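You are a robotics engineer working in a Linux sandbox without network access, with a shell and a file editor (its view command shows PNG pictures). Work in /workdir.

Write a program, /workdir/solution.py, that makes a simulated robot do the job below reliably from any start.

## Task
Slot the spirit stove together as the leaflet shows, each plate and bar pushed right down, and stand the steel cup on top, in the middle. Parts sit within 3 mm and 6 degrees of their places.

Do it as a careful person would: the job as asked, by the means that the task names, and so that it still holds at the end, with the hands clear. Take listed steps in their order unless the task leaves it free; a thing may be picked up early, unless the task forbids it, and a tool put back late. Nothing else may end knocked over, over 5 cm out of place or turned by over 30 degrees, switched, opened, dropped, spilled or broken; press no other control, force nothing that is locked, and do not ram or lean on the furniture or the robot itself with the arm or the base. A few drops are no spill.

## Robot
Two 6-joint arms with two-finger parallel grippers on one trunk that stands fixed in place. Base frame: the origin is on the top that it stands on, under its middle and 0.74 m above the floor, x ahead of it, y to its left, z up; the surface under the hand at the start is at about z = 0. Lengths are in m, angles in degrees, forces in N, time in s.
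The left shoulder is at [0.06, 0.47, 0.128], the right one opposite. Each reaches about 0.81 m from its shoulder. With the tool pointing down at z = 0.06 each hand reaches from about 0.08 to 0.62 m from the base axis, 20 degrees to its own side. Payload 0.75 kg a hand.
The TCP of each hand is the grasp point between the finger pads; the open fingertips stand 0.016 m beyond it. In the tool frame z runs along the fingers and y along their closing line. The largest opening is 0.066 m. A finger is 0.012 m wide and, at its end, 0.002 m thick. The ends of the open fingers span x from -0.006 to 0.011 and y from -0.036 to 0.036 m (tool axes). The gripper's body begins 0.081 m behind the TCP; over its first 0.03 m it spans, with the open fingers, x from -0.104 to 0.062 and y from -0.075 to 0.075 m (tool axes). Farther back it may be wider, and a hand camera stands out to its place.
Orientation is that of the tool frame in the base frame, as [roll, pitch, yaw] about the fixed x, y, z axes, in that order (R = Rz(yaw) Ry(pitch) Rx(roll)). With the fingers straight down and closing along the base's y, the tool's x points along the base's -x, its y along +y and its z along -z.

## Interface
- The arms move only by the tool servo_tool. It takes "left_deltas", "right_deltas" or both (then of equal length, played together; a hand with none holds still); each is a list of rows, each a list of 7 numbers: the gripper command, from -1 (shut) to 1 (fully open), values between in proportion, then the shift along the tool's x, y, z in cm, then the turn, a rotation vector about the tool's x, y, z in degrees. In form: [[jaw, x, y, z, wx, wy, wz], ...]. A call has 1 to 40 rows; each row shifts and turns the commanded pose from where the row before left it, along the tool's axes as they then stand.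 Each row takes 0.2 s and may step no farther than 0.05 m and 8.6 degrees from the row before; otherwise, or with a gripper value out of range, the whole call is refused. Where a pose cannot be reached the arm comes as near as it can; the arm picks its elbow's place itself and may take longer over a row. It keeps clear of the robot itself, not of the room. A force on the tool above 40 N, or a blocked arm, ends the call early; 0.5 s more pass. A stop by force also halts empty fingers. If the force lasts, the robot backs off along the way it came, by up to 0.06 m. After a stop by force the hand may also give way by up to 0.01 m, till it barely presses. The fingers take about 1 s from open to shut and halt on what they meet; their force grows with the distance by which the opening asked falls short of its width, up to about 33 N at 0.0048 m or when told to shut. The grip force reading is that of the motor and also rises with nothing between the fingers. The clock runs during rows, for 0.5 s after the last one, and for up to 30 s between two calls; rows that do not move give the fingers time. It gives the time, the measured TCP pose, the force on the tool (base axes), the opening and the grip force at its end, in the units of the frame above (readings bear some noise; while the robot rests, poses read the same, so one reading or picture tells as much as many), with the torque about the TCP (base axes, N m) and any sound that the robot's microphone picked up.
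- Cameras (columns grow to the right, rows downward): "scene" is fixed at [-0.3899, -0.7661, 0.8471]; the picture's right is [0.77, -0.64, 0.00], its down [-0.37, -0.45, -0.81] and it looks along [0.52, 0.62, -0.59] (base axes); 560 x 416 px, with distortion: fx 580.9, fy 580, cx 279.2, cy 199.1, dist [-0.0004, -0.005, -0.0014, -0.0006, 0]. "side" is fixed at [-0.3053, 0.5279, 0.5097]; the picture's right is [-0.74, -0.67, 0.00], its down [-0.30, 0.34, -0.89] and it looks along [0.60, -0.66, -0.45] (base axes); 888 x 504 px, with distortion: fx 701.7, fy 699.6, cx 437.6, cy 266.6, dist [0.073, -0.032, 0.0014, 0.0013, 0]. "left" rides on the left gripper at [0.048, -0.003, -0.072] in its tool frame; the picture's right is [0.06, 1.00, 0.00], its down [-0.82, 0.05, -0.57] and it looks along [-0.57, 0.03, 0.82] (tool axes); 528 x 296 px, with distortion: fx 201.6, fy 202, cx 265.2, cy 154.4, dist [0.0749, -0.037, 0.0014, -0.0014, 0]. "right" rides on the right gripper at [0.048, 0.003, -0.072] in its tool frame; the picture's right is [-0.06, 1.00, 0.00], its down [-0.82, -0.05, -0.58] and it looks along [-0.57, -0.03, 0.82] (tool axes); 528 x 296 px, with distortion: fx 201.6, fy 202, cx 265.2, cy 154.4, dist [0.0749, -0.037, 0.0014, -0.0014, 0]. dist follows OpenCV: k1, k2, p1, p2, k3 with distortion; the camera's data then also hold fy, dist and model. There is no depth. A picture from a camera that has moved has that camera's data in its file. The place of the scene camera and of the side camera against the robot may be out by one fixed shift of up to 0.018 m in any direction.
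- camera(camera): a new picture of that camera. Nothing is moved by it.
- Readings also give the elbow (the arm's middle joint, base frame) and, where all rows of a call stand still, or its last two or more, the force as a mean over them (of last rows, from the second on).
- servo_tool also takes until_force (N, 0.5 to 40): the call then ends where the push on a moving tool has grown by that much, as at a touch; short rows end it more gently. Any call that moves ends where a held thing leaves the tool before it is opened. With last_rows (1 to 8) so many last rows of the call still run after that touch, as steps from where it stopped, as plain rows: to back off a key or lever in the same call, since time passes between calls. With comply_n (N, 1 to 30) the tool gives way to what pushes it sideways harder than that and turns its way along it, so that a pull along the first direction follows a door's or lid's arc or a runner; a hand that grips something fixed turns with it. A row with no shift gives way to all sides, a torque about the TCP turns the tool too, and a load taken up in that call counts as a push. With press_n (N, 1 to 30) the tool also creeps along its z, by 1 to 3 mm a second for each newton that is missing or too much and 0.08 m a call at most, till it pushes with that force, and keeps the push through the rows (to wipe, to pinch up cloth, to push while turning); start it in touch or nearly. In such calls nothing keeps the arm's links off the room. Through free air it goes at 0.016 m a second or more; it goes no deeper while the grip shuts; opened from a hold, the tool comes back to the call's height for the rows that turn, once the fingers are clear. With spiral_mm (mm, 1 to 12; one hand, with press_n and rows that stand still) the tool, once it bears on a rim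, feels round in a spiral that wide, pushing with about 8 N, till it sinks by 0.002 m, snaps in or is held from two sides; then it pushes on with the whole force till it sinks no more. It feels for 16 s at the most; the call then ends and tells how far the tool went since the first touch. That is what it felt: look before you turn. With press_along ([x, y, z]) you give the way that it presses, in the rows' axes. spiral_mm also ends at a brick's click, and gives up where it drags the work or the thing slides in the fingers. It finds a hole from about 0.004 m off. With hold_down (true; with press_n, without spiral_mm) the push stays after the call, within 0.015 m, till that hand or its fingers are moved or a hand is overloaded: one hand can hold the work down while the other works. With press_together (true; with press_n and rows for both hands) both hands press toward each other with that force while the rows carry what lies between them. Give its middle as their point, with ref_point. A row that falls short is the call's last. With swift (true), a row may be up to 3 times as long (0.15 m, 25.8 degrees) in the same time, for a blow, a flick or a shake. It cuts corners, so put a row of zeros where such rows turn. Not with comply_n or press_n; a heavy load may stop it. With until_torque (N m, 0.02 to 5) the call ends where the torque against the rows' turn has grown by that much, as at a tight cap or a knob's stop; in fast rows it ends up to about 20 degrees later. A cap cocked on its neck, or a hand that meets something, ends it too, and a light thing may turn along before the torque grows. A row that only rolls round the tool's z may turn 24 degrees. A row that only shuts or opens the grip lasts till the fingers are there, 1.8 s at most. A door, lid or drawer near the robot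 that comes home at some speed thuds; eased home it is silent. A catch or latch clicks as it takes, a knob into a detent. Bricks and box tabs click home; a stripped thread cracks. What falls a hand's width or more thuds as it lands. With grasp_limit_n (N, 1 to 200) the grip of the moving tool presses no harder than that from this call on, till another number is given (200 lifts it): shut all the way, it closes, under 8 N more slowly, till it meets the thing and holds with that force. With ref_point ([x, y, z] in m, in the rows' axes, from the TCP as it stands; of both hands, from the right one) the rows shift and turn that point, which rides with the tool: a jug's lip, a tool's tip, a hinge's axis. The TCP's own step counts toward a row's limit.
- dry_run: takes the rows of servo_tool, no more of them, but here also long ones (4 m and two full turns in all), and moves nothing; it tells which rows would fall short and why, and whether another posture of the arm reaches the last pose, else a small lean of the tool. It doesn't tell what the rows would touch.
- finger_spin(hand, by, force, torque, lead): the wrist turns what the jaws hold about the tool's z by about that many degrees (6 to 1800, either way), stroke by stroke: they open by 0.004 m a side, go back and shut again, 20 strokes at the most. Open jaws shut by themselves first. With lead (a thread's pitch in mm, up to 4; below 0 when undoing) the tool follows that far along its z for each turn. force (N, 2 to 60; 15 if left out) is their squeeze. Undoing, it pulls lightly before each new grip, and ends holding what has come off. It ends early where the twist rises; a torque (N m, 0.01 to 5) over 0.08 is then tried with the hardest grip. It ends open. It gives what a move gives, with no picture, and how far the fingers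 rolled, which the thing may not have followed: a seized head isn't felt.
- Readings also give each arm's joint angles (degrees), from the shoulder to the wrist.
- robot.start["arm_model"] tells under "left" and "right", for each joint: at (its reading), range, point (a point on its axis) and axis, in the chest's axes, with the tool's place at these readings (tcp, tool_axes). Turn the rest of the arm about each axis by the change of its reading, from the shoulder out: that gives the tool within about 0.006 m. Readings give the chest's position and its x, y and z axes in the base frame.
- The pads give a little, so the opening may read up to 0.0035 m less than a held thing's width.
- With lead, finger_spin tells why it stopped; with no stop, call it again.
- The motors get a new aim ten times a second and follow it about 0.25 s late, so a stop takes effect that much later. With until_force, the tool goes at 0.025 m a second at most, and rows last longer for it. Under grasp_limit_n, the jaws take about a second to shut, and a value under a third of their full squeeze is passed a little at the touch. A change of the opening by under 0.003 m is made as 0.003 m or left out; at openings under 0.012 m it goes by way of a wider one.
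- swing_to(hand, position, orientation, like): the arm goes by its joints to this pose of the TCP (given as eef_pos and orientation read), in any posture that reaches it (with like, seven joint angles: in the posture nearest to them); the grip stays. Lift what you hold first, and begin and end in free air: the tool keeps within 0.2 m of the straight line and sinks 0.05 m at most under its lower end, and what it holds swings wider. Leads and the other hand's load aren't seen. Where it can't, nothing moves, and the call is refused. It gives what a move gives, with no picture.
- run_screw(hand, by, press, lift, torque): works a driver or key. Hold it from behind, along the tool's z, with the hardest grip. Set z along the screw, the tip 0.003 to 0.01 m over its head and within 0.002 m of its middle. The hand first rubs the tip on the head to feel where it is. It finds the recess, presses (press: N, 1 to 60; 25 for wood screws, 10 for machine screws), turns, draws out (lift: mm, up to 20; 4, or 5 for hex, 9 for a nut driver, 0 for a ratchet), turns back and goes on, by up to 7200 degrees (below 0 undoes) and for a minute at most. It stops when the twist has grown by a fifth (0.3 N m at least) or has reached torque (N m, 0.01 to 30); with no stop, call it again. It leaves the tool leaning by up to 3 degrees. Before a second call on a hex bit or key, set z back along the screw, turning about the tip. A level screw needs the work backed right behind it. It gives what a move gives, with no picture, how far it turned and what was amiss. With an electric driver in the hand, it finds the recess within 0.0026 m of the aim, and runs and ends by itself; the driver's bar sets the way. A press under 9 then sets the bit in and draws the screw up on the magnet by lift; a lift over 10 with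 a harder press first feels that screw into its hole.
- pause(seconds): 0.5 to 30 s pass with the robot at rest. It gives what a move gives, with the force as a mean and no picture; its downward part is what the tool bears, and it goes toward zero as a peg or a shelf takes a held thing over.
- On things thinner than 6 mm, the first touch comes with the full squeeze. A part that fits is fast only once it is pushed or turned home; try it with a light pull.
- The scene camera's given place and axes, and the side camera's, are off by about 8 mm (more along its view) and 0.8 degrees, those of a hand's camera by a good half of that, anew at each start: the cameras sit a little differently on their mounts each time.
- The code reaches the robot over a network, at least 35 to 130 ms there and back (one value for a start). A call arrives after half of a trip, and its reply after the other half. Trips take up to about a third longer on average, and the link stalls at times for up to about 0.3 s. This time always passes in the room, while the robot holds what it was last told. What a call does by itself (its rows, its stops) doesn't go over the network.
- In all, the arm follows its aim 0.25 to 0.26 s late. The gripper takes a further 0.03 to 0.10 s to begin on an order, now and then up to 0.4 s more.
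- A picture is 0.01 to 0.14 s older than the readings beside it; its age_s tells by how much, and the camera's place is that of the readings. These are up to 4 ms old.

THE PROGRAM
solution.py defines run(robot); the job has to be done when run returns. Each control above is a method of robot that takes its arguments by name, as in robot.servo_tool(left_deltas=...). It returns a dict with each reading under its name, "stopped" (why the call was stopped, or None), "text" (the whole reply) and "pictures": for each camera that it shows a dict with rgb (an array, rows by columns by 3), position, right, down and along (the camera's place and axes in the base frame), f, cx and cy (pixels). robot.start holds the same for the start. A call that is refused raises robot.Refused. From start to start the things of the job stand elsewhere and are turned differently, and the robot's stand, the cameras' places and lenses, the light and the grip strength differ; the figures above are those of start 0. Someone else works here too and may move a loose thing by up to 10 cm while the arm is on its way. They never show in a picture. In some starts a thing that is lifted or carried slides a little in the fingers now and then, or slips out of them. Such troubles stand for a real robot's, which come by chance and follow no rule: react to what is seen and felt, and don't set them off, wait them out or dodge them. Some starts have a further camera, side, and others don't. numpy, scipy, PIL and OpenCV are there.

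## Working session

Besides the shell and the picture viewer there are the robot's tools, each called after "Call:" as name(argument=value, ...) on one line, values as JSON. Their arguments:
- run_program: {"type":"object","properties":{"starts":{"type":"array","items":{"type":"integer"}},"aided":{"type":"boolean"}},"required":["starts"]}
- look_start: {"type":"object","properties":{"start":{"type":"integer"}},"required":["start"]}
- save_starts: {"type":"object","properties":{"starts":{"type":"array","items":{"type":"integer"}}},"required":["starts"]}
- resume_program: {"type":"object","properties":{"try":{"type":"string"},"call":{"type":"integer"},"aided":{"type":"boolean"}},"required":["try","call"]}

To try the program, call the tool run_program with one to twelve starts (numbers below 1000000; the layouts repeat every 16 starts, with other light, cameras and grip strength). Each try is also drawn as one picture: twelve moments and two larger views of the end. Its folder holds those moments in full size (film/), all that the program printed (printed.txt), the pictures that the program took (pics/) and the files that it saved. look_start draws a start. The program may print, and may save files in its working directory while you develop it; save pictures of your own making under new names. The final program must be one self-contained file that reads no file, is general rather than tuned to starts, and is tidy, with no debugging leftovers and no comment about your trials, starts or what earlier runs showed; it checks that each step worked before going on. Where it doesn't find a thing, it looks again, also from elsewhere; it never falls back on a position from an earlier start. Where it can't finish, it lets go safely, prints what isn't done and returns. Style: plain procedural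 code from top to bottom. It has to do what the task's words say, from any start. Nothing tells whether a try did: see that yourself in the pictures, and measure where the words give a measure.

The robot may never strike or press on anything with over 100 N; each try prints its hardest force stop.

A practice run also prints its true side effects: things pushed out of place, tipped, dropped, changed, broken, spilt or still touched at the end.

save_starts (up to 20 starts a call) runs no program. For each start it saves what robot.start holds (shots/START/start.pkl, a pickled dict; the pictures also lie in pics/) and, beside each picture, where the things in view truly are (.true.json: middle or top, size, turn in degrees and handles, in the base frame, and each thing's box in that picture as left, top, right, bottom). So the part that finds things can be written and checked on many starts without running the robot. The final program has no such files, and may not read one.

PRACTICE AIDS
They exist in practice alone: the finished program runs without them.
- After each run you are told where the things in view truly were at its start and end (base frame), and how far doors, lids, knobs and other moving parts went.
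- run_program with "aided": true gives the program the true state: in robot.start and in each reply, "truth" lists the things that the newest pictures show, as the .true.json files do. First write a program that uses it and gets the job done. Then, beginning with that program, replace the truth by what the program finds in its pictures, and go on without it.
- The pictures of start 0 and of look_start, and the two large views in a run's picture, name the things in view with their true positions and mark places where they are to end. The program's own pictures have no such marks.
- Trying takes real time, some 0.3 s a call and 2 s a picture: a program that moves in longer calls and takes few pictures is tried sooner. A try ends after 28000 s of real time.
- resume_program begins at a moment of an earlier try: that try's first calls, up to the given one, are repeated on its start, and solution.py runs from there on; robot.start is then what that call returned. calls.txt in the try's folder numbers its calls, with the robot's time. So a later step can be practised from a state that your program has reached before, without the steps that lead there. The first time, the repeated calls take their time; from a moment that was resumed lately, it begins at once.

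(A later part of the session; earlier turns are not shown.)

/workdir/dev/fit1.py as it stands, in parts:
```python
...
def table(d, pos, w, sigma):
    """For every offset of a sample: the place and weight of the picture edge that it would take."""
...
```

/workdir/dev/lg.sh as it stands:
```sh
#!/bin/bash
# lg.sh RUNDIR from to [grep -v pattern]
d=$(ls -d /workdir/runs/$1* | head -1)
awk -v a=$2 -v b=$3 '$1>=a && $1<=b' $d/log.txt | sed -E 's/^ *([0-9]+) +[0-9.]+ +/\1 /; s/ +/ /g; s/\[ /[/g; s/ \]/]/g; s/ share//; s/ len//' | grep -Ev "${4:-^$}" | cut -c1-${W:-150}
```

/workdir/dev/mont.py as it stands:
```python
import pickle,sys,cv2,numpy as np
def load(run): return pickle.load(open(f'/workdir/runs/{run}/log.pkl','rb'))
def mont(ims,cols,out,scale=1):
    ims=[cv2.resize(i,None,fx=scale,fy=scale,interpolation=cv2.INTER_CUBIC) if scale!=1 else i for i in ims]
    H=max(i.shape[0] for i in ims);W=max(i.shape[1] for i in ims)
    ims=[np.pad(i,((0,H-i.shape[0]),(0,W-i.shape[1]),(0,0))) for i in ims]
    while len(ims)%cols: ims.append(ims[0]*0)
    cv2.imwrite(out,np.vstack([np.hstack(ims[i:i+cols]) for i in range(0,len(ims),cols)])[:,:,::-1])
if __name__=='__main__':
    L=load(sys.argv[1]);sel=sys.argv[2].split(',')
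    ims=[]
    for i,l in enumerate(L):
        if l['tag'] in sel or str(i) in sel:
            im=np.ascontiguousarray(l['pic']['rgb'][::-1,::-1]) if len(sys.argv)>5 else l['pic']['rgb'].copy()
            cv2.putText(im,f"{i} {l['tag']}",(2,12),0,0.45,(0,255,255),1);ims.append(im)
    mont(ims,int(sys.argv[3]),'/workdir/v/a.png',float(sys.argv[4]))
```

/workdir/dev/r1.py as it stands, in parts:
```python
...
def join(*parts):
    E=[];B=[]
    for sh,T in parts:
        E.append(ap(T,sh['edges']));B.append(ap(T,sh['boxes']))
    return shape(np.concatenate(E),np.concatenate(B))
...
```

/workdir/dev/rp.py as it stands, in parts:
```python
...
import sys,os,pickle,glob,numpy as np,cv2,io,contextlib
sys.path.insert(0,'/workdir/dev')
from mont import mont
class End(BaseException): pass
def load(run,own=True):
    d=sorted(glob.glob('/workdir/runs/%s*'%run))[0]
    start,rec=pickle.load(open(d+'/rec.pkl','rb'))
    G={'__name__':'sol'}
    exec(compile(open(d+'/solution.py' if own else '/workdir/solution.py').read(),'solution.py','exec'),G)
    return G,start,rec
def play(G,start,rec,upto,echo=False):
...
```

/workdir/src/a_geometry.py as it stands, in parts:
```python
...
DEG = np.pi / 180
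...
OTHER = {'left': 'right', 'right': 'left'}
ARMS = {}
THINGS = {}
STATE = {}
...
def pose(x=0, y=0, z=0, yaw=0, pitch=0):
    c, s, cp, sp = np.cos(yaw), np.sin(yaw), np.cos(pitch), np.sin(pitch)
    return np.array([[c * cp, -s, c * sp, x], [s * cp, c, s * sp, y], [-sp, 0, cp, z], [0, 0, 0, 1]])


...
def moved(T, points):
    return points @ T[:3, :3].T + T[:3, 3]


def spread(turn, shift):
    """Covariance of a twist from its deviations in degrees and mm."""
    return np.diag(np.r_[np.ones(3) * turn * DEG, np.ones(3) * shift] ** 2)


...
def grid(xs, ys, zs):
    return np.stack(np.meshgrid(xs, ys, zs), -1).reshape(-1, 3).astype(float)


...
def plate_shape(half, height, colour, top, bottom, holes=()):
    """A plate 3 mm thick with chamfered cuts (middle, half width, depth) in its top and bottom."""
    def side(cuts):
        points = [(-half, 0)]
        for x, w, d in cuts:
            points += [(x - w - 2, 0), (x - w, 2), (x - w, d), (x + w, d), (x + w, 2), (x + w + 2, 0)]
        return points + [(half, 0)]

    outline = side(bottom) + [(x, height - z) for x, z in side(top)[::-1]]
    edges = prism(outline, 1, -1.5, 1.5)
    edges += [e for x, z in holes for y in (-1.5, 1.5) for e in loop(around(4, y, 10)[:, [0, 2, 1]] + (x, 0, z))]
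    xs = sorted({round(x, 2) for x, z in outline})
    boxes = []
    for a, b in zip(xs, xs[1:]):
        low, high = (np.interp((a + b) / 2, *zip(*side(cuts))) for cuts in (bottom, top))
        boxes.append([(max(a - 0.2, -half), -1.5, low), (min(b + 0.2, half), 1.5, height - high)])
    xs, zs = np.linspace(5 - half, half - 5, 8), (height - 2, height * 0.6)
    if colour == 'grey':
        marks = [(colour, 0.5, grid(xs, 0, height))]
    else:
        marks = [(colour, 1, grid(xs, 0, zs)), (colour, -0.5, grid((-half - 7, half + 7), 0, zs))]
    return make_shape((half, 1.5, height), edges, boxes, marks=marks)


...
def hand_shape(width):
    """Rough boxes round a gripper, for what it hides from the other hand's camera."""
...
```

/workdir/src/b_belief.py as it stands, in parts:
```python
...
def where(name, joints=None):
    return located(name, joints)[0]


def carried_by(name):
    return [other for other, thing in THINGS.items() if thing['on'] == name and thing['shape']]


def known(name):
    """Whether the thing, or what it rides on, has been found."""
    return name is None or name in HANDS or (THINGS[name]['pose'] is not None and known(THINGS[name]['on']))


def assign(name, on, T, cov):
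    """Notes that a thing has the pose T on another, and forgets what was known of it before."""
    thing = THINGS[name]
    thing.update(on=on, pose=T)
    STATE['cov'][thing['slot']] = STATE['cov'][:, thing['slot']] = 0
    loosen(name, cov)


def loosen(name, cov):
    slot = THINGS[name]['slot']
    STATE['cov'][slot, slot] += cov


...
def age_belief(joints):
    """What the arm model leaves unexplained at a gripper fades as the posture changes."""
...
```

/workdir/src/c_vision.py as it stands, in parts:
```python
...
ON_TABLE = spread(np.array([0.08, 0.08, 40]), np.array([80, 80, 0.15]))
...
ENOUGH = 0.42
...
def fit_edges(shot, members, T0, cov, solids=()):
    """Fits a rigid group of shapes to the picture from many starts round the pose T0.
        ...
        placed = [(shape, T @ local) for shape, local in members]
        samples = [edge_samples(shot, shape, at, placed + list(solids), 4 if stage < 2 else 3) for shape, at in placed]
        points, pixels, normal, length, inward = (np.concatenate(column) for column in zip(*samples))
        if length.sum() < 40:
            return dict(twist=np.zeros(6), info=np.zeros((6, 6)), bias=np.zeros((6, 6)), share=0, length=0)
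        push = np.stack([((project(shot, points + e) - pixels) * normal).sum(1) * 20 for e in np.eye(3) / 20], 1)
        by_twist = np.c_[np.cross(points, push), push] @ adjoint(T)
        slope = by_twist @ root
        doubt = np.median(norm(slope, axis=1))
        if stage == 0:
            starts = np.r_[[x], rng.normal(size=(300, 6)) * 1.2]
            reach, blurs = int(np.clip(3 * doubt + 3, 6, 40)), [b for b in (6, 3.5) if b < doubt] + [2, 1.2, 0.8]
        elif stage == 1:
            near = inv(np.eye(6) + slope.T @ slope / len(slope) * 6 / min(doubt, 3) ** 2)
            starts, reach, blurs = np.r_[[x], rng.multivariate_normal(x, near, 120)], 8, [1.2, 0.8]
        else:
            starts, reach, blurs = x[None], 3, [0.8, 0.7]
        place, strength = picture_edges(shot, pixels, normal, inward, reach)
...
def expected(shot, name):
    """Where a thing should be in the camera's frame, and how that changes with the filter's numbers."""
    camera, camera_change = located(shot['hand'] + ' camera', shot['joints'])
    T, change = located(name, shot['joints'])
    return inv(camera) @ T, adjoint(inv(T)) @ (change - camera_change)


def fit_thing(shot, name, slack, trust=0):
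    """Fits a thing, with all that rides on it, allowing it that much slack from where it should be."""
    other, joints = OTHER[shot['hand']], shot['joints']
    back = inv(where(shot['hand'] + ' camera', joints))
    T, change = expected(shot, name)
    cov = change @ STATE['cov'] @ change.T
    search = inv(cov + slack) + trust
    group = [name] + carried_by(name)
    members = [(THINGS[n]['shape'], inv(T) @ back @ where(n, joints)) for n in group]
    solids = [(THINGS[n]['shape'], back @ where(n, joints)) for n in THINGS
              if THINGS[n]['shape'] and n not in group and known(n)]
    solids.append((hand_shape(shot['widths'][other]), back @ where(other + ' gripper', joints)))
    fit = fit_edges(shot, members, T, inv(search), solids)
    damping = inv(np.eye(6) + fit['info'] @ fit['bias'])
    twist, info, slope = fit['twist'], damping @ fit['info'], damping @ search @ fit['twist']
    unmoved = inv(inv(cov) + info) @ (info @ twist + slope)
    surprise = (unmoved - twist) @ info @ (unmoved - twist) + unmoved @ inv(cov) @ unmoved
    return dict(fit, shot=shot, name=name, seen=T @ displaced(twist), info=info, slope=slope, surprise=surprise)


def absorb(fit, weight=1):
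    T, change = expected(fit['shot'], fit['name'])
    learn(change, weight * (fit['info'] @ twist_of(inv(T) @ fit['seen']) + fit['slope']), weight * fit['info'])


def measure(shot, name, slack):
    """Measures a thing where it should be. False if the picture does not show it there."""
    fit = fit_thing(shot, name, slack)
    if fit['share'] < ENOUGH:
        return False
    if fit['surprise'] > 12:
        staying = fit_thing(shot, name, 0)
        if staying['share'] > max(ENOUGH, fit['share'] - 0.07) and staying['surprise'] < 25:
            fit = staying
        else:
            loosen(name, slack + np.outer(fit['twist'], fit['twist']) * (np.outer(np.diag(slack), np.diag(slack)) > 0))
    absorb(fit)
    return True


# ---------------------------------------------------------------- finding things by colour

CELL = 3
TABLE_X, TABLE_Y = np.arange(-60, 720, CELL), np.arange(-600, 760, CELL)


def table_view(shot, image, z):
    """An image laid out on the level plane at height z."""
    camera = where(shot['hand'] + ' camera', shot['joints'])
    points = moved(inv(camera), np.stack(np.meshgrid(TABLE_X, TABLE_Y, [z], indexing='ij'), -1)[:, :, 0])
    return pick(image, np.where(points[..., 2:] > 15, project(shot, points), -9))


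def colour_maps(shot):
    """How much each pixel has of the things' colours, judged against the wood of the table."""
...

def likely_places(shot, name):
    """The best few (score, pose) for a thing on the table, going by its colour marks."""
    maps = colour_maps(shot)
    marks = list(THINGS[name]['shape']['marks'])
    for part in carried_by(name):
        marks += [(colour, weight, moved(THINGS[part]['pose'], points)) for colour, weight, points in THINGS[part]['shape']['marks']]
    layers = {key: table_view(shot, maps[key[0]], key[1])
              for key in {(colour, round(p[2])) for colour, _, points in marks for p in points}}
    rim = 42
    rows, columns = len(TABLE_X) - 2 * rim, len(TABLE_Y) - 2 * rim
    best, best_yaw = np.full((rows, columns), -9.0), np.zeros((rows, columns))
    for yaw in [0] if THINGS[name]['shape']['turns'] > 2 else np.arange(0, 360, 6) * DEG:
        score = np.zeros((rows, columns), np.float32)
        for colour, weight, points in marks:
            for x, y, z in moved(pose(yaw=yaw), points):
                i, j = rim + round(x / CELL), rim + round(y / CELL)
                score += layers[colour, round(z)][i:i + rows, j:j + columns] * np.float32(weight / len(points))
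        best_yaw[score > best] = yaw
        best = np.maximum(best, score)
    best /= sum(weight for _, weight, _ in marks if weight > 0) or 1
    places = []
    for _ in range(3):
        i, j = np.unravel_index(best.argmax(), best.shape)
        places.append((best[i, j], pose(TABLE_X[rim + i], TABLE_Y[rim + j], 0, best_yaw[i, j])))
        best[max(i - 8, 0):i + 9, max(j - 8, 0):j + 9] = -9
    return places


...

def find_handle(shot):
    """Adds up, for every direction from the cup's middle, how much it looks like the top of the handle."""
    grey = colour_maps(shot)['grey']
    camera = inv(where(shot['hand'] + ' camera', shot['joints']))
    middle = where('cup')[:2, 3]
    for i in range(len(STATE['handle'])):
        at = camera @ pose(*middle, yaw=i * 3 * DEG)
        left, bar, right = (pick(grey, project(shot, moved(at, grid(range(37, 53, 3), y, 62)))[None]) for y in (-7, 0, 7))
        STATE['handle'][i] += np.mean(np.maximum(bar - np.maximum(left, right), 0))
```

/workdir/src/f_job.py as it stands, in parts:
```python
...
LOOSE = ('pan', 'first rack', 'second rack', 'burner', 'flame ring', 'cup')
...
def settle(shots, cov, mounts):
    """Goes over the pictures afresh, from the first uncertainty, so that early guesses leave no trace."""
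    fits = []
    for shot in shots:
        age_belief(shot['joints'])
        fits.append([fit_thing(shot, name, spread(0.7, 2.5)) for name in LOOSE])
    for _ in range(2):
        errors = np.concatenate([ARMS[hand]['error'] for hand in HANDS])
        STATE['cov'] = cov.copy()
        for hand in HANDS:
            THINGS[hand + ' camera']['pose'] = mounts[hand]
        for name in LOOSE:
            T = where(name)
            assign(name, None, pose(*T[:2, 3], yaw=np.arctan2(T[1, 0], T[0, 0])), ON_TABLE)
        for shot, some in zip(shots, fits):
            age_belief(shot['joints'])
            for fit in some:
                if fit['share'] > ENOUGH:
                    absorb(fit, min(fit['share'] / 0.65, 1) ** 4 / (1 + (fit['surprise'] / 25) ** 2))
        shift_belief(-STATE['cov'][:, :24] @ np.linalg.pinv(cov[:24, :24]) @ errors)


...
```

View /workdir/v/a.png

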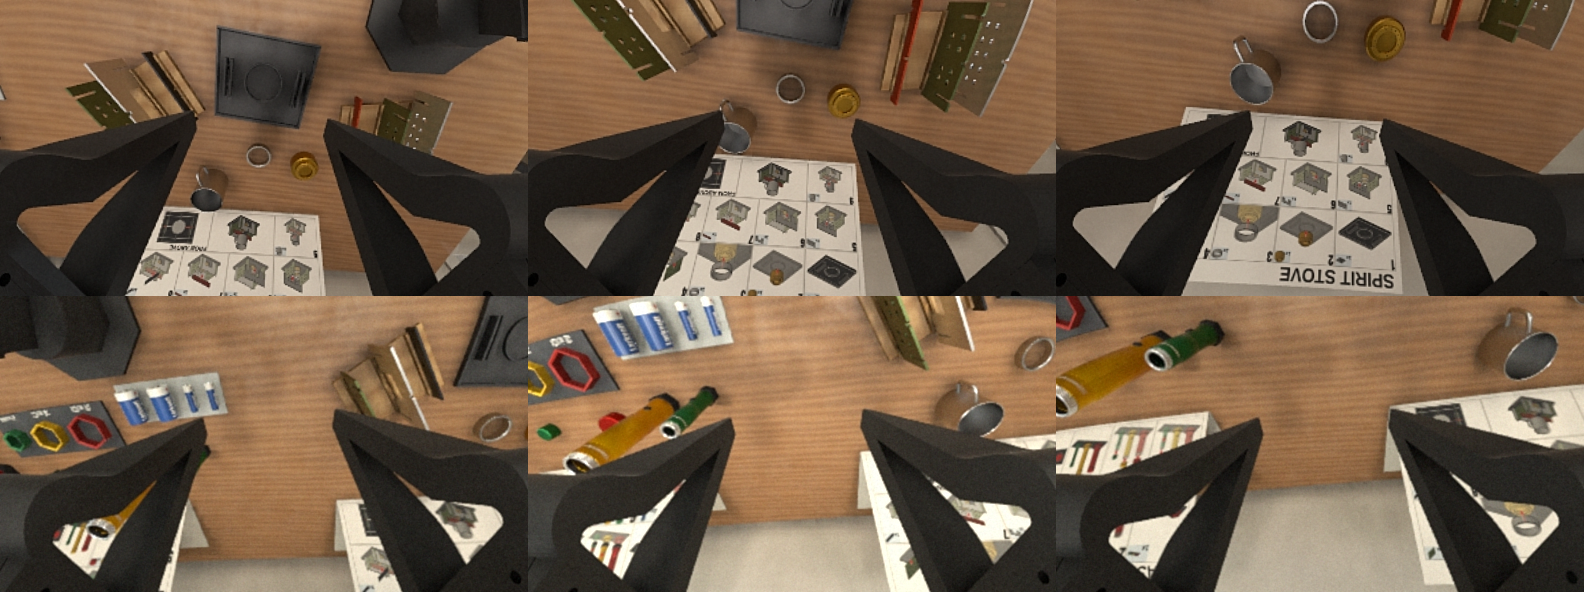

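```bash
cd /workdir && for r in 016_start0 016_start2 016_start11 016_start9; do echo $r; grep -E "offset|SET " runs/$r/log.txt | sed -E 's/^ *([0-9]+) +[0-9.]+ +/\1 /; s/ +/ /g; s/\[ /[/g; s/ \]/]/g; s/offset [a-z ]+//; s/ plate//' | tr '\n' ' ' | sed 's/\] \([0-9]* \)SET/] SET/g' | fold -w 220; echo; done
```

```text
016_start0
81 [1.7 -0.6 0.2] SET burner [-0.2 0.1 -0. 0.3 0.2 -0.1] 139 [1.4 -0.9 -0.8] SET flame ring [0. 0.3 -0. 0.6 -0.3 -0.5] 186 [2.3 3.2 5.6] SET first side [-0.2 -0.3 -0.6 -0.1 0.2 0.] 231 [3.6 15.9 17.4] 265 [2.8 0.2 0.6] S
ET second side [-0.2 -0.4 -0.1 0.1 0. -0.] 328 [4.7 -2. 4.1] SET vent [0.1 -0.6 0.3 -0.1 0. 0.1] 385 [2.1 26.3 27.2] 422 [4. 29.1 37.1] 468 [3.2 1.6 2.] SET door [-0.3 0.2 0.2 0.1 0. -0.1] 520 [1.6 0.5 2.3] SET long bar 
[-0.1 -0.2 -0.2 -0.2 -0. 0.2] 575 [1.8 -0.6 0.5] SET short bar [-0.9 0.1 -0. 0.3 0.5 -0.2] 620 [1.5 0.7 1.9] SET cup [-1.4 -0.7 0. 0.5 0.4 -0.1] 
016_start2
80 [1.2 -0.1 0.1] SET burner [0.1 0.3 -0. 0. -0. -0.1] 128 [1.4 -0.3 0.2] SET flame ring [-0. 0.3 0. 0.5 0.1 -0.4] 179 [0.5 -0.1 0.3] SET first side [0. 0.2 -0.4 0. -0.1 0.] 231 [2.3 -0.3 -0.2] SET second side [-0.4 0.4 
-0.8 0.2 -0.2 -0.2] 292 [2. -0.9 1.6] SET vent [-0.2 -0. 0.5 0.2 0. -0.1] 355 [2.5 -1.6 0.7] SET door [0.3 0.2 0.1 0.3 0.2 -0.1] 405 [1.5 -1.5 1.3] SET long bar [0.1 -0.4 0. -0. -0. -0.1] 466 [2.9 -1.1 1.7] SET short bar
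 [0.6 0. -0.3 0.3 0. -0.2] 507 [0.9 0.5 1.] SET cup [0. -0. 0. -0.3 -0.3 0.8] 
016_start11
84 [1.3 -0.8 0.5] SET burner [0.1 0.4 -0. 0.3 0.1 -0.] 131 [2.4 -0.3 0.2] SET flame ring [0.1 0.5 -0. 0.5 0.2 -0.7] 183 [1.6 -1.4 0.6] SET first side [-0.2 0.2 0.4 0.1 -0.1 -0.5] 237 [2. -1.5 0.7] SET second side [-0.3 0
.5 0.5 0.1 0. -0.2] 299 [1.4 -0.9 1.] SET vent [-0.1 -0.2 0.5 -0.1 -0.1 0.2] 362 [2.8 -1.9 1.9] SET door [-0. -0. -0.1 -0. 0.1 -0.1] 413 [1.3 -1.9 2.] SET long bar [-0.5 -0. 0.1 -0.1 0.4 -0.2] 467 [1.6 -0.4 0.5] SET shor
t bar [0.1 0.4 0.4 0.3 0. -0.2] 511 [0.7 0.4 0.6] SET cup [-0.2 -0.7 -0. -0. -0.1 -0.4] 
016_start9
121 [1.3 -0.9 0.] SET burner [0.1 0.2 0. 0.1 -0.3 -0.1] 166 [0.9 -1.6 0.1] SET flame ring [0.3 -0.1 -0. -0.1 -0.6 -0.5] 215 [1.7 -0.9 0.6] SET first side [0.2 -0.1 0.1 0.1 0.1 -0.1] 272 [3.7 -3.4 0.6] SET second side [0.
1 0.1 -0.1 0.1 -0. -0.1] 335 [2. -0.7 0.7] SET vent [-0.2 0.1 0.2 -0.4 0.1 0.] 
```

```bash
cd /workdir && dev/lg.sh 016_start2 255 310 'TRUE|travel' | cut -c1-130
```

```text
257 fit right/pan 0.66 2616 tw [0.1 0.1 0.1 -1.1 -0.7 -0.5] chi 1
257 fit right/vent plate 0.65 614 tw [0.4 -0.3 0. 0.7 -1. 1.] chi 1
259 fit left/pan 0.66 2871 tw [-0.2 -0.2 -0.1 -0. 0.2 -0.3] chi 2
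260 nudge left [1.7 1.1 -11.8] got [2.2 -0.3 -9.] rot [-0.2 -0.1 0.] z 171.5 Fz 4.0 w 2.7
262 fit right/pan 0.66 2636 tw [0.1 0. 0.1 -0.4 -0.2 -0.8] chi 1
262 fit right/vent plate 0.65 600 tw [-0.3 0.2 0.2 0.1 0.1 -0.2] chi 1
263 nudge left [-0.8 1.9 -8.1] got [-0.5 1.9 -9.2] rot [0.1 0.2 0.] z 161.6 Fz 3.9 w 2.7
265 fit right/pan 0.66 2618 tw [0. 0. 0.2 -0.3 -1. -0.5] chi 2
265 fit right/vent plate 0.63 587 tw [-0.3 0.2 0.1 -0.4 -0.3 -0.1] chi 1
267 fit left/pan 0.67 2869 tw [-0.1 -0.1 0. 0.5 0.1 -0.3] chi 1
268 nudge left [-0.1 -0.4 -2.9] got [0.4 -0.9 -0.8] rot [-0.3 -0.1 0.] z 159.9 Fz 4.9 w 2.7
269 nudge left [-0.3 0.3 -3.] got [-0.4 1.1 -4.] rot [0.1 0. -0.1] z 155.9 Fz 4.1 w 2.7
270 nudge left [-0.1 -0.1 -3.] got [0. -0.2 -2.1] rot [-0.1 -0. 0.] z 153.8 Fz 5.1 w 2.7
271 nudge left [-0.1 -0. -3.] got [0. 0. -3.] rot [0. -0. 0.] z 150.8 Fz 5.8 w 2.7
272 nudge left [-0.1 -0. -3.] got [-0.3 0.3 -3.4] rot [0. -0. 0.] z 147.4 Fz 6.1 w 2.7
273 nudge left [0. -0.1 -3.] got [0.1 0. -2.7] rot [0. -0. 0.] z 144.7 Fz 4.9 w 2.7
274 nudge left [-0. -0.1 -8.] got [-0.2 0.2 -8.] rot [0. -0. 0.] z 136.7 Fz 5.8 w 2.7
275 nudge left [0. -0.2 -8.] got [0.8 -1.8 -7.6] rot [0. -0. 0.] z 129.1 Fz 4.6 w 2.7
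276 nudge left [-0.3 0.5 -8.] got [-0.3 0.6 -8.2] rot [0. -0. 0.] z 120.9 Fz 5.4 w 2.7
277 nudge left [-0.2 0.2 -3.] got [0. 0. -3.5] rot [0. -0. 0.] z 117.4 Fz 5.4 w 2.7
278 nudge left [-0.2 0.2 -3.] got [0. -0.1 -2.9] rot [0. -0. 0.1] z 114.5 Fz 4.5 w 2.7
279 nudge left [-0.2 0.3 -3.] got [-0.6 0.8 -3.1] rot [0. -0. 0.] z 111.4 Fz 5.8 w 2.7
280 nudge left [0. -0.1 -3.] got [0. -0.2 -2.8] rot [0. -0. 0.] z 108.6 Fz 6.0 w 2.7
281 nudge left [0. 0. -8.] got [-0.4 -0.4 -7.5] rot [0. -0. 0.] z 101.1 Fz 4.9 w 2.7
282 nudge left [0.2 0.2 -8.] got [0.1 -0.1 -8.9] rot [-0. 0.1 0.] z 92.2 Fz 5.0 w 2.7
283 nudge left [0.1 0.2 -8.] got [-0.2 0.1 -7.5] rot [0. -0. -0.1] z 84.7 Fz 4.5 w 2.7
284 nudge left [0.2 0.1 -3.] got [0.5 -0.5 -2.8] rot [0. -0. 0.] z 81.9 Fz 5.6 w 2.7
285 nudge left [-0. 0.3 -3.] got [-0.1 -0.1 -3.] rot [-0.1 -0. 0.] z 78.8 Fz 5.7 w 2.7
286 nudge left [-0. 0.4 -3.] got [0.3 -0.1 -1.5] rot [-0.1 -0. 0.] z 77.3 Fz 11.8 w 2.7
287 nudge left [0. -0. -3.] got [0. 0. -0.] rot [-0.2 -0.1 0.] z 77.3 Fz 17.4 w 2.7
288 nudge left [0. -0. -3.] got [0. 0. -0.] rot [-0.2 -0.1 0.] z 77.3 Fz 19.7 w 2.7
289 nudge left [0. -0. -3.] got [0. -0.1 -0.] rot [-0.3 -0.1 0.] z 77.3 Fz 23.6 w 2.7
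290 nudge left [0. 0. 8.2] got [0. 0. 0.] rot [-0. -0. -0.] z 77.3 Fz 4.4 w 2.7
292 fit right/pan 0.66 2330 tw [-0. 0. -0.1 -0.3 -0.1 -0.4] chi 0
292 fit right/vent plate 0.63 296 tw [-0.2 0.1 -0.2 -0.8 -0.3 -0.6] chi 2
292 offset vent plate [2. -0.9 1.6]
293 jaws left 26 -> 25.6
294 steer left z 80.7 err [-1.4 2.6 -5.3] rot [0.9 0.5 -0.] Fz -2.6 w 25.6
295 steer left z 92.7 err [-0.3 1.7 -9.6] rot [1.2 0.3 0.4] Fz -7.5 w 25.6
296 steer left z 134.7 err [0. -0.5 0.2] rot [-0.2 -0.1 -0.3] Fz -7.3 w 25.6
298 fit right/pan 0.66 2782 tw [0. 0.1 -0.1 -0.4 -0.2 -0.1] chi 1
298 fit right/vent plate 0.63 401 tw [-0.3 -0.1 0.6 0.6 -0.2 -0.] chi 1
298 SET vent plate [-0.2 -0. 0.5 0.2 0. -0.1]
298 plan door plate cost 0.4 right right [0. 0. 57.8]/12
298 > take door plate
301 fit right/second rack 0.70 2699 tw [-0.1 -0.1 -0.1 0.3 -0.6 0.9] chi 1
302 steer right z 126.0 err [-0.6 -0.3 2.8] rot [0.2 -0. -0.3] Fz 7.7 w 25.6
304 fit right/second rack 0.73 2975 tw [-0.1 -0. -0.1 0.4 0.2 0.3] chi 1
305 nudge right [0.4 0. -11.8] got [0.5 0.4 -10.7] rot [0. -0.1 0.1] z 117.2 Fz 6.9 w 25.6
306 nudge right [-0.1 -0.4 -9.2] got [-0.1 0.3 -8.7] rot [-0. 0. 0.1] z 108.5 Fz 7.5 w 25.6
307 nudge right [0. -0.7 -13.6] got [-0.6 -0.8 -13.2] rot [-0. 0. 0.] z 95.3 Fz 7.4 w 25.6
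308 nudge right [0.7 0.1 -9.5] got [1.1 -0.3 -10.1] rot [-0. 0. 0.1] z 85.2 Fz 7.4 w 25.6
309 jaws right 0 -> 2.5
310 steer right z 88.8 err [-2.3 -1.3 -4.1] rot [-0.4 0.8 0.1] Fz -10.4 w 2.5
```

```bash
cd /workdir && export OMP_NUM_THREADS=1 OPENBLAS_NUM_THREADS=1 && for r in runs/016_start{0,2}; do tail -1 $r/log.txt | grep -o 'cpu.*'; tail -2 $r/log.txt | cut -c1-30; done; dev/lg.sh 016_start0 0 700 | grep -E "first rack|settled|TRUE vent" | cut -c1-120 | head -40
```

```text
cpu 35.517454502
628  644.5   travel right q [ 
628  644.5 cal [('left', array
cpu 30.284641301
515  542.9   travel right q [ 
515  542.9 cal [('left', array
20 fit right/first rack 0.21 1645 tw [0.5 -0.1 0.7 0.7 -4. 1.2] chi 2
20 fit right/first rack 0.54 2113 tw [-0.4 0.3 -0.7 -0.4 1.4 5.6] chi 3
20 fit right/first rack 0.64 1404 tw [0.2 -0.3 -4.6 -1.1 1.5 1.6] chi 1
20 fit left/first rack 0.54 2203 tw [4.4 -4. -2.8 6.3 4.8 -4.3] chi 8
20 detect first rack True [221.7 199.6 -16.6]
42 fit left/first rack 0.45 2820 tw [0. 0.3 0.3 -2.1 -5.1 -0.5] chi 19
42 fit left/first rack 0.45 2818 tw [-0. 0.4 0.3 -2. -5.1 -0.4] chi 18
42 fit left/first rack 0.43 2241 tw [0.1 -0.3 -0. 1.3 -2.7 -2.4] chi 5
42 fit left/first rack 0.47 2014 tw [-0.5 0.5 0. -1.2 -3.3 -4.2] chi 7
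42 fit left/first rack 0.22 58 tw [0.1 0.1 -0. -0.5 -0.5 0.] chi 0
42 fit right/first rack 0.63 1404 tw [0.4 0.2 0.3 -0.9 1.1 0.1] chi 1
42 fit right/first rack 0.16 118 tw [-0. 0. 0.2 -4.5 -2.2 -1.1] chi 6
42 fit right/first rack 0.36 825 tw [0.8 0. 0. -1. 0.5 -0.] chi 5
42 fit right/first rack 0.47 1439 tw [0.3 -0.4 0.4 4.3 1.2 -0.5] chi 13
42 fit right/first rack 0.64 69 tw [0. 0. 0.1 -3.3 -2. -0.2] chi 2
42 fit left/first rack 0.45 2821 tw [0.3 0.2 0. -0.6 -0.6 -0.4] chi 3
42 settled [array([2.3, -0.6, 0.1, -6.5, 1.4, -0.3, 0. , 0. , -0.1, -0.8, -0.2, 0.]), array([1.6, 0.3, -0.3, -4.1, -1.2,
42 fit left/first rack 0.43 2258 tw [0.3 -0.1 0.1 2.5 1. -1.7] chi 3
42 fit left/first rack 0.47 2025 tw [-0.2 0.2 0.1 -0.1 -0.4 -3.7] chi 3
42 fit left/first rack 0.22 59 tw [-0.1 0.1 0.1 -0.3 0.7 0.1] chi 1
42 fit right/first rack 0.63 1406 tw [0.5 0.3 0.3 -0.7 2. 0.7] chi 2
42 fit right/first rack 0.15 113 tw [-0. -0. 0.1 -3.7 -1.9 -1.] chi 5
42 fit right/first rack 0.36 826 tw [0.9 0.1 0.2 -1. 0.6 0.7] chi 4
42 fit right/first rack 0.47 1440 tw [0.3 -0.1 0.8 0. 0.6 0.3] chi 4
42 fit right/first rack 0.64 69 tw [0. 0.1 0.1 -3.3 -1.7 0.4] chi 2
42 fit left/first rack 0.45 2820 tw [0.3 0.4 -0. -0.6 0.2 0.4] chi 3
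42 settled [array([2.4, -0.6, -0. , -6.4, 1.5, -0.2, 0. , 0. , -0.1, -0.5, -0.3, 0.]), array([1.6, 0.5, -0. , -4.1, -1.3
148 fit left/first rack 0.60 3539 tw [0.2 0.1 0.1 0.8 0.2 0.5] chi 2
151 fit left/first rack 0.66 3658 tw [0.2 0. 0.1 0.8 0.6 0.6] chi 7
157 TRUE vent plate [206. 267. 50.] P [-123.3 223.] yaw -15.0 tilt 0 [12. 88.]
274 fit left/first rack 0.63 3329 tw [0.3 -0.2 0.2 -3.8 2. 0.7] chi 4
277 fit left/first rack 0.68 3768 tw [0. -0.2 -0.1 -2.5 0.5 0.5] chi 19
277 fit left/first rack 0.67 3795 tw [0. -0.3 -0.1 0. 0.5 0.5] chi 3
282 TRUE vent plate [206. 267. 50.] P [-123.3 223.] yaw -14.0 tilt 0 [12. 88.]
283 TRUE vent plate [205. 268. 52.] P [-124.6 223.6] yaw -14.0 tilt 1 [14. 91.]
284 TRUE vent plate [206. 268. 63.] P [-123.6 223.9] yaw -14.0 tilt 0 [25. 101.]
285 TRUE vent plate [205. 268. 105.] P [-124.6 223.6] yaw -14.0 tilt 0 [67. 143.]
286 TRUE vent plate [206. 267. 107.] P [-123.3 223.] yaw -14.0 tilt 0 [68. 145.]
287 TRUE vent plate [210. 44. 167.] P [-46.9 13.5] yaw -108.0 tilt 1 [128. 205.]
288 TRUE vent plate [208. 45. 144.] P [-49.2 13.7] yaw -108.0 tilt 0 [106. 183.]
```

```bash
cd /workdir && export OMP_NUM_THREADS=1 OPENBLAS_NUM_THREADS=1 && cat > dev/t14.py <<'E'
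import sys;sys.path.insert(0,'/workdir/dev')
from rp import *
ims=[]
for run in('016_start3','016_start0','016_start9','016_start11'):
    G,start,rec=load(run);play(G,start,rec,12)
    for shot in G['SHOTS'][2:3]:
        light=np.log(cv2.GaussianBlur(shot['image'],(0,0),0.5)+6)
        wood=G['table_view'](shot,shot['free'],0)>0.99;X=G['TABLE_X']
        wood&=(X[:,None]>60)&(X[:,None]<500)
        light=light-np.median(G['table_view'](shot,light,0)[wood],axis=0)
        blue,green=light[...,2]-light[...,0],light[...,1]-light[...,0]
        pale=np.minimum.reduce([(green-0.03)/0.06,(light.mean(2)+0.25)/0.2,(0.3-blue)/0.1])
        f=lambda a:np.repeat((np.clip(a,0,1)*255).astype(np.uint8)[...,None],3,2)
        ims+=[a[:170] for a in(shot['rgb'],f(green*2+0.5),f(pale*shot['free']))]
mont(ims,3,'/workdir/v/a.png')
E
python3 dev/t14.py
```

```text
(no output)
```

View /workdir/v/a.png

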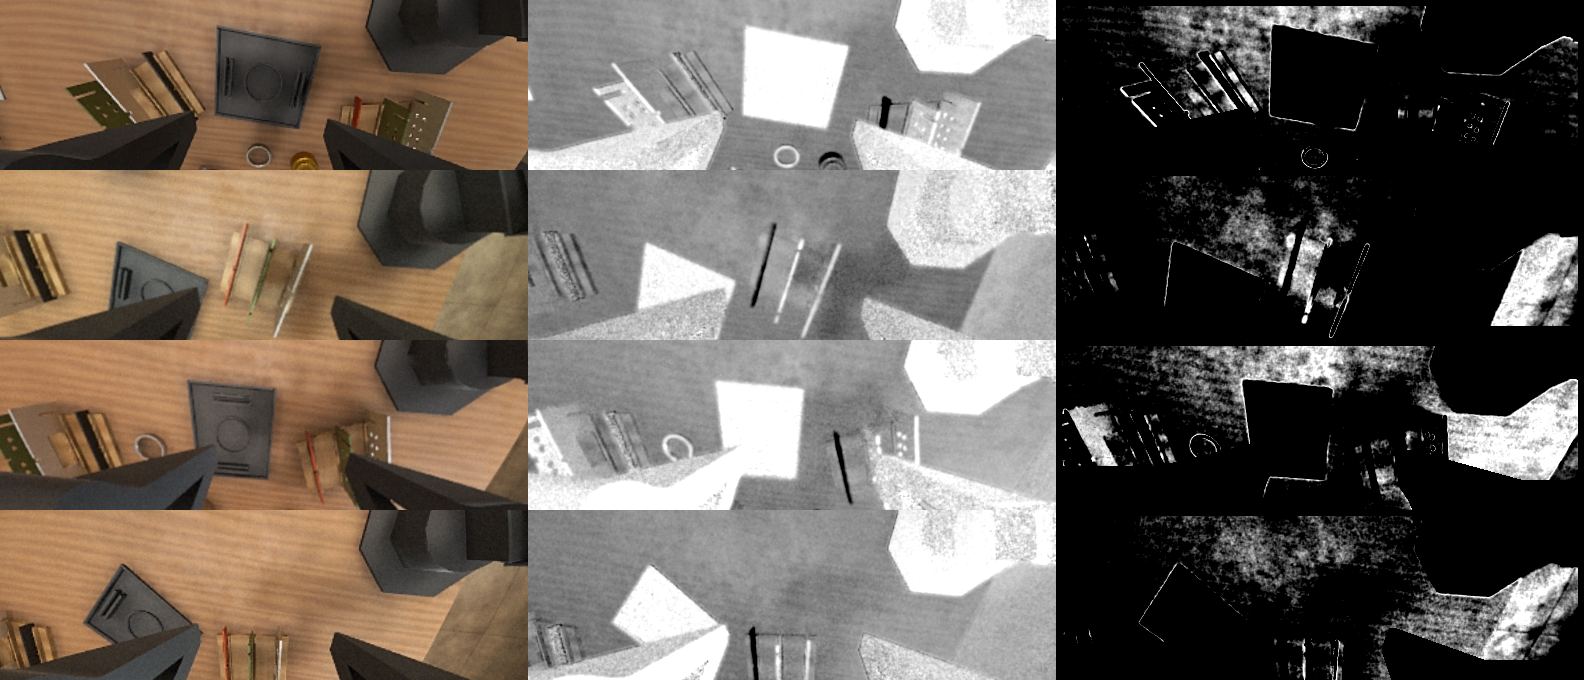

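```bash
cd /workdir && cp -r src dev/src_016 && python3 - <<'E'
import re
def sub(path,a,b):
    s=open(path).read()
    assert s.count(a)==1,(path,a,s.count(a))
    open(path,'w').write(s.replace(a,b))
A='src/a_geometry.py';B='src/b_belief.py';C='src/c_vision.py';D='src/d_motion.py';E='src/e_plan.py'
sub(A,"""    if colour == 'grey':
        marks = [(colour, 0.5, grid(xs, 0, height))]
    else:
        marks = [(colour, 1, grid(xs, 0, zs)), (colour, -0.5, grid((-half - 7, half + 7), 0, zs))]
""","""    marks = [(colour, 1, grid(xs, 0, zs)), (colour, -0.4, grid((-half - 7, half + 7), 0, zs))]
    if colour == 'grey':
        marks = [(colour, 0.5, grid(xs, 0, height)), (colour, -0.25, grid(xs, (-9, 9), height))]
    if colour == 'dark':
        marks.append((colour, -0.5, grid(xs, (-15, 15), height / 2)))
""")
sub(C,"""        doubt = np.median(norm(slope, axis=1))
""","""        doubt = np.percentile(norm(slope, axis=1), 85)
""")
sub(C,"""def fit_thing(shot, name, slack, trust=0):
    \"\"\"Fits a thing, with all that rides on it, allowing it that much slack from where it should be.\"\"\"
    other, joints = OTHER[shot['hand']], shot['joints']
    back = inv(where(shot['hand'] + ' camera', joints))
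    T, change = expected(shot, name)
    cov = change @ STATE['cov'] @ change.T
    search = inv(cov + slack) + trust
    group = [name] + carried_by(name)
    members = [(THINGS[n]['shape'], inv(T) @ back @ where(n, joints)) for n in group]
    solids = [(THINGS[n]['shape'], back @ where(n, joints)) for n in THINGS
              if THINGS[n]['shape'] and n not in group and known(n)]
    solids.append((hand_shape(shot['widths'][other]), back @ where(other + ' gripper', joints)))
    fit = fit_edges(shot, members, T, inv(search), solids)
""","""def solids_in(shot):
    \"\"\"Shape and pose in the camera's frame of the known things and of the other gripper, by name.\"\"\"
    other, joints = OTHER[shot['hand']], shot['joints']
    back = inv(where(shot['hand'] + ' camera', joints))
    shapes = {name: thing['shape'] for name, thing in THINGS.items() if thing['shape'] and known(name)}
    shapes[other + ' gripper'] = hand_shape(shot['widths'][other])
    return {name: (shape, back @ where(name, joints)) for name, shape in shapes.items()}


def fit_thing(shot, name, slack, trust=0):
    \"\"\"Fits a thing, with all that rides on it, allowing it that much slack from where it should be.\"\"\"
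    T, change = expected(shot, name)
    cov = change @ STATE['cov'] @ change.T
    search = inv(cov + slack) + trust
    solids = solids_in(shot)
    members = [(shape, inv(T) @ at) for shape, at in map(solids.pop, [name] + carried_by(name))]
    fit = fit_edges(shot, members, T, inv(search), solids.values())
""")
s=open(C).read()
i=s.index('def measure(');j=s.index('# ---------------------------------------------------------------- finding things by colour')
s=s[:i]+'''def best_fit(shot, name, slack):
    """Fits a thing ever farther from where it should be; a farther fit has to be clearly the better one."""
    best = fit_thing(shot, name, slack / 16)
    for scale in (1, 10):
        fit = fit_thing(shot, name, slack * scale)
        if fit['share'] > best['share'] + 0.04 and fit['length'] > 0.6 * best['length']:
            best = fit
    return best


def measure(shot, name, slack):
    """Measures a thing near where it should be. False if the picture does not show it there."""
    fit = best_fit(shot, name, slack)
    if fit['share'] < ENOUGH:
        return False
    if fit['surprise'] > 18:
        twist = fit['twist'] * (np.diag(slack) > 0)
        loosen(name, slack / 4 + np.outer(twist, twist))
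    absorb(fit)
    return True


'''+s[j:]
i=s.index('def likely_places(');j=s.index('def find_handle(')
s=s[:i]+'''def likely_places(shot, name, allowed):
    """The best few (score, pose) for a thing in the allowed cells of the table. Each of its colours has to be there."""
    maps = colour_maps(shot)
    marks = list(THINGS[name]['shape']['marks'])
    for part in carried_by(name):
        marks += [(colour, weight, moved(THINGS[part]['pose'], points)) for colour, weight, points in THINGS[part]['shape']['marks']]
    layers = {key: np.pad(table_view(shot, maps[key[0]], key[1]), RIM)
              for key in {(colour, round(p[2])) for colour, _, points in marks for p in points}}
    full = {colour: sum(max(weight, 0) for c, weight, _ in marks if c == colour) for colour, _, _ in marks}
    rows, columns = allowed.shape
    best, best_yaw = np.zeros(allowed.shape), np.zeros(allowed.shape)
    for yaw in [0] if THINGS[name]['shape']['turns'] > 2 else np.arange(0, 360, 6) * DEG:
        sums = {colour: np.zeros(allowed.shape, np.float32) for colour in full}
        for colour, weight, points in marks:
            for x, y, z in moved(pose(yaw=yaw), points):
                i, j = RIM + round(x / CELL), RIM + round(y / CELL)
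                sums[colour] += layers[colour, round(z)][i:i + rows, j:j + columns] * np.float32(weight / len(points) / full[colour])
        score = allowed * np.exp(sum(np.log(np.maximum(sums[c], 0.05)) * full[c] for c in full) / sum(full.values()))
        best_yaw[score > best] = yaw
        best = np.maximum(best, score)
    places = []
    for _ in range(3):
        i, j = np.unravel_index(best.argmax(), best.shape)
        places.append((best[i, j], pose(TABLE_X[i], TABLE_Y[j], 0, best_yaw[i, j])))
        best[max(i - 8, 0):i + 9, max(j - 8, 0):j + 9] = 0
    return places


def open_cells(name):
    """The cells of the table where a thing can be: clear of the others, and not far from where it last was."""
    def distance(point):
        return np.hypot(TABLE_X[:, None] - point[0], TABLE_Y - point[1])

    allowed = distance(where(name)[:2, 3]) < 160 if known(name) else distance((0, 0)) > 100
    for arm in ARMS.values():
        allowed &= distance(arm['shoulder']) > 90
    for other in carried_by(None):
        if other != name and known(other):
            allowed &= distance(where(other)[:2, 3]) > 0.85 * sum(THINGS[n]['shape']['size'][0] for n in (name, other))
    return allowed


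def detect(shots, name):
    """Looks for a thing on the table in these pictures, and notes its place if it is there."""
    thing, before, allowed = THINGS[name], dict(THINGS[name]), open_cells(name)
    places = [(score, T, shot) for shot in shots for score, T in likely_places(shot, name, allowed) if score > 0.18]
    cov, found = STATE['cov'].copy(), []
    for score, T, shot in sorted(places, key=lambda place: -place[0])[:6]:
        assign(name, None, T, ON_TABLE)
        ray = (inv(T) @ where(shot['hand'] + ' camera', shot['joints']))[:3, 3]
        trust = np.diag([0, 0, (4 * DEG) ** -2, 0, 0, 0])
        trust[3:, 3:] = (np.eye(3) - np.outer(ray, ray) / (ray @ ray)) / 5 ** 2
        fit = fit_thing(shot, name, 0, trust)
        if fit['share'] > ENOUGH:
            found.append((score * fit['share'] * fit['length'] ** 0.25, T, fit))
    if not found:
        thing.update(before)
        STATE['cov'] = cov
        return False
    _, T, fit = max(found, key=lambda entry: entry[0])
    assign(name, None, T, ON_TABLE)
    age_belief(fit['shot']['joints'])
    absorb(fit)
    return True


'''+s[j:]
s=s.replace("""CELL = 3
TABLE_X, TABLE_Y = np.arange(-60, 720, CELL), np.arange(-600, 760, CELL)""","""CELL, RIM = 3, 42
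TABLE_X, TABLE_Y = np.arange(0, 660, CELL), np.arange(-540, 690, CELL)""")
open(C,'w').write(s)
sub('src/f_job.py',"fits.append([fit_thing(shot, name, spread(0.7, 2.5)) for name in LOOSE])","fits.append([best_fit(shot, name, spread(0.5, 3)) for name in LOOSE])")
E
cat > dev/t15.py <<'E'
# survey replay with the current build against truth
import sys;sys.path.insert(0,'/workdir/dev')
from rp import *
import time
for run in sys.argv[1:]:
    G,start,rec=load(run,False);t0=time.time()
    class Stop(BaseException): pass
    sv=G['survey']
    def survey(): sv();raise End()
    G['survey']=survey
    dd=G['likely_places'];log=[]
    play(G,start,rec,int(os.environ.get('UPTO',200)))
    T={}
    for n,k,o in [(0,0,start)]+rec[:len(G['_REC'])]:
        ts=o.get('truth') or [];ts=ts['things'] if isinstance(ts,dict) else ts
        for t in ts: T[t['name']]=t
    out=[]
    for mine,true in(('pan','stove pan'),('burner','spirit burner'),('flame ring','flame ring'),('cup','steel cup'),('vent plate',)*2,('door plate',)*2):
        if not G['known'](mine): out.append(mine[:4]+' ?');continue
        if true not in T: out.append(mine[:4]+' %s'%G['where'](mine)[:2,3].round());continue
        t=T[true];c=np.array(t['centre'][:2])*1000
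        if mine=='cup': c=c-14*np.array([np.cos(np.radians(t['yaw'])),np.sin(np.radians(t['yaw']))])
        out.append('%s %s'%(mine[:4],(G['where'](mine)[:2,3]-c).round().astype(int)))
    print(run,len(G['_REC']),'%.0fs'%(time.time()-t0),' '.join(out))
    if os.environ.get('V'): print('\n'.join(s[:110] for s in G['_OUT'] if os.environ['V'] in s))
E
export OMP_NUM_THREADS=1 OPENBLAS_NUM_THREADS=1; dev/build.sh dev; python3 dev/t15.py 016_start{0,1,2,3} 2>&1 & python3 dev/t15.py 016_start{9,11} 015_start5 2>&1; wait
```

```text
1452 solution.py
DIVERGED 22 servo_tool pause
016_start9 21 7s pan [11 -5] burn [4 4] flam [-3  8] cup [ 9 -3] vent [7 6] door [ 4 -5]
016_start11 42 35s pan [ 2 -3] burn [ 2 -3] flam [ 1 -3] cup [ 0 -2] vent [ 2 -2] door [ 0 -3]
015_start5 42 37s pan [ 3 -2] burn [ 4 -2] flam [ 4 -1] cup [ 4 -3] vent [ 5 -1] door [ 3 -2]
DIVERGED 22 servo_tool pause
016_start0 42 33s pan [ 1 -4] burn [-1 -2] flam [ 0 -2] cup [ 3 -2] vent [-3 -4] door [ 3 -4]
016_start1 42 35s pan [4 3] burn [4 3] flam [4 2] cup [5 2] vent [3 3] door [5 2]
016_start2 42 35s pan [-1 -1] burn [-1  0] flam [-1 -1] cup [-2 -1] vent [ 0 -1] door [-2 -1]
016_start3 21 6s pan [ 9 -3] burn [ 8 -2] flam [ 8 -3] cup [ 8 -2] vent [ 7 -2] door [10 -4]
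```

```bash
cd /workdir && dev/lg.sh 016_start0 219 232 'fit' | cut -c1-125; echo; dev/lg.sh 016_start0 376 386 'fit' | cut -c1-125; sed -n '226,229p' runs/016_start0/calls.txt | cut -c1-150
```

```text
219 TRUE side plate [231. -43. 68.] P [1.2 -62.] yaw -18.0 tilt 0 [30. 107.]
223 TRUE side plate [231. -43. 66.] P [1.2 -62.] yaw -18.0 tilt 0 [28. 104.]
223 nudge right [0.2 1.8 -3.6] got [0.2 0.2 -2.4] rot [-0.1 0. 0.] z 99.3 Fz 2.5 w 2.4
224 TRUE side plate [231. -42. 62.] P [0.9 -61.] yaw -18.0 tilt 0 [24. 100.]
224 nudge right [0. 0.7 -3.] got [0.3 1.1 -3.4] rot [-0.1 0. 0.] z 95.9 Fz 0.8 w 2.4
225 TRUE side plate [232. -40. 61.] P [1.2 -58.8] yaw -18.0 tilt 0 [23. 99.]
225 nudge right [-0.1 0.3 -3.] got [0.6 1.4 -1.2] rot [0.4 -0.1 0.] z 94.7 Fz 3.9 w 2.4
226 TRUE side plate [232. -39. 60.] P [0.9 -57.9] yaw -19.0 tilt 0 [22. 98.]
226 nudge right [-0.4 -0.5 -3.] got [0.3 0.8 -0.9] rot [0.2 -0.1 0.] z 93.8 Fz 10.2 w 2.4
227 TRUE side plate [232. -39. 60.] P [0.9 -57.9] yaw -19.0 tilt 1 [22. 98.]
227 nudge right [0. 0. -3.] got [0. 0.8 -0.1] rot [0.4 -0.1 0.] z 93.7 Fz 17.3 w 2.7
228 nudge right [0. 0. -3.] got [-0. 0.1 -0.1] rot [0.2 -0.2 0.] z 93.7 Fz 18.0 w 2.7
229 nudge right [0. 0. 6.8] got [-0.2 -0.6 -0.1] rot [-0.3 0.2 -0.] z 93.5 Fz 4.8 w 2.7
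231 offset second side plate [3.6 15.9 17.4]
232 TRUE side plate [229. -43. 60.] P [-0.6 -62.6] yaw -19.0 tilt 1 [21. 99.]
232 steer right z 98.9 err [-1.9 -1.4 -5.1] rot [-0.6 0.3 0.2] Fz -2.9 w 2.7

376 TRUE door plate [296. 0. 82.] P [48.7 -0.2] yaw 72.0 tilt 0 [44. 121.]
376 nudge right [0.6 0.2 -3.] got [0.2 0.4 -2.4] rot [-0.1 0. 0.] z 116.1 Fz 5.8 w 2.4
377 TRUE side plate [270. 73. 44.] P [0.4 60.4] yaw -20.0 tilt 1 [6. 82.]
377 TRUE door plate [297. 0. 81.] P [49.6 0.2] yaw 72.0 tilt 0 [42. 119.]
377 nudge right [0.6 0.1 -3.] got [0.6 0.7 -1.5] rot [0.2 0. 0.] z 114.5 Fz 6.0 w 2.4
378 TRUE side plate [230. -40. 44.] P [-0.7 -59.5] yaw -19.0 tilt 2 [6. 82.]
378 TRUE door plate [297. 1. 80.] P [49.3 1.1] yaw 72.0 tilt 0 [41. 118.]
378 nudge right [0.3 -0.3 -3.] got [0.3 0.3 -1.1] rot [0. -0. -0.1] z 113.4 Fz 7.2 w 2.4
379 TRUE side plate [231. -40. 44.] P [0.3 -59.1] yaw -19.0 tilt 1 [6. 82.]
379 TRUE door plate [298. 0. 79.] P [50.6 0.5] yaw 72.0 tilt 1 [40. 118.]
379 nudge right [0.2 -0.4 -3.] got [0.7 -0.3 -0.7] rot [0.2 -0.1 0.] z 112.7 Fz 16.1 w 2.4
380 TRUE side plate [269. 73. 44.] P [-0.6 60.1] yaw -19.0 tilt 1 [6. 82.]
380 TRUE vent plate [203. 32. 44.] P [-49.6 -0.2] yaw -109.0 tilt 0 [6. 82.]
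380 nudge right [0. 0. -3.] got [-0.1 -0.3 -0.2] rot [0.2 -0.1 0.] z 112.5 Fz 18.7 w 2.4
381 TRUE flame ring [250. 15. 44.] P [0.3 -0.9] yaw -170.0 tilt 0 [36. 52.]
381 nudge right [0. 0. -3.] got [0.1 -0. -0.1] rot [0.1 -0. 0.] z 112.4 Fz 20.2 w 2.4
382 nudge right [0. 0. -3.] got [-0. 0. -0.1] rot [0.2 -0.2 0.] z 112.4 Fz 22.3 w 2.4
383 TRUE side plate [269. 73. 44.] P [-0.6 60.1] yaw -19.0 tilt 0 [6. 82.]
383 TRUE door plate [297. -1. 78.] P [50. -0.8] yaw 72.0 tilt 1 [38. 118.]
383 nudge right [0. 0. 7.7] got [0.1 -1. -0.4] rot [-0.3 0.2 -0.] z 111.9 Fz 3.2 w 2.4
384 TRUE door plate [297. -1. 71.] P [50. -0.8] yaw 72.0 tilt 1 [32. 109.]
385 offset door plate [2.1 26.3 27.2]
386 TRUE door plate [298. -1. 71.] P [50.9 -0.4] yaw 71.0 tilt 1 [32. 109.]
386 steer right z 110.0 err [-0. -0.7 -5.6] rot [-0.4 -0.1 0.4] Fz 1.0 w 2.4
226 246.2 s servo_tool
227 246.9 s servo_tool
228 247.7 s servo_tool
229 248.7 s servo_tool
```

```bash
cd /workdir && python3 - <<'E'
import pickle
s,r=pickle.load(open('runs/016_start0/rec.pkl','rb'))
for i in range(381,386): print(i+1,r[i][0],r[i][2].get('right_eef_pos'),r[i][2].get('right_force'),r[i][2].get('right_width'))
E
cat > solution.py <<'E'
import numpy as np
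from scipy.spatial.transform import Rotation
def show(tag,o):
    ts=o.get('truth') or [];ts=ts['things'] if isinstance(ts,dict) else ts
    print(tag,o['time'],o['right_eef_pos'],o['right_force'],o['stopped'],[(t['name'][:4],t['centre'],t['tilt']) for t in ts if t['name'] in('stove pan','door plate')])
def run(robot):
    o=robot.start;show('start',o)
    R=Rotation.from_euler('xyz',o['right_orientation'],degrees=True).as_matrix()
    down=list(R.T@[0,0,-1.])
    o=robot.servo_tool(right_deltas=[[-1,0,0,0,0,0,0]]*3,press_n=8,spiral_mm=3,press_along=down);show('spiral',o)
    print(o['text'][:300])
    o=robot.pause(seconds=0.5);show('pause',o)
E
```

```text
382 servo_tool [0.2991, -0.0048, 0.1166] [0.7, 0.1, 22.3] 0.0024
383 servo_tool [0.2991, -0.0058, 0.1162] [-8.8, -17.2, 3.2] 0.0024
384 pause [0.299, -0.006, 0.1088] [-5.5, -10.5, -1.3] 0.0024
385 camera None None None
386 servo_tool [0.2993, -0.0059, 0.1087] [0.5, -1.6, 1.0] 0.0024
```

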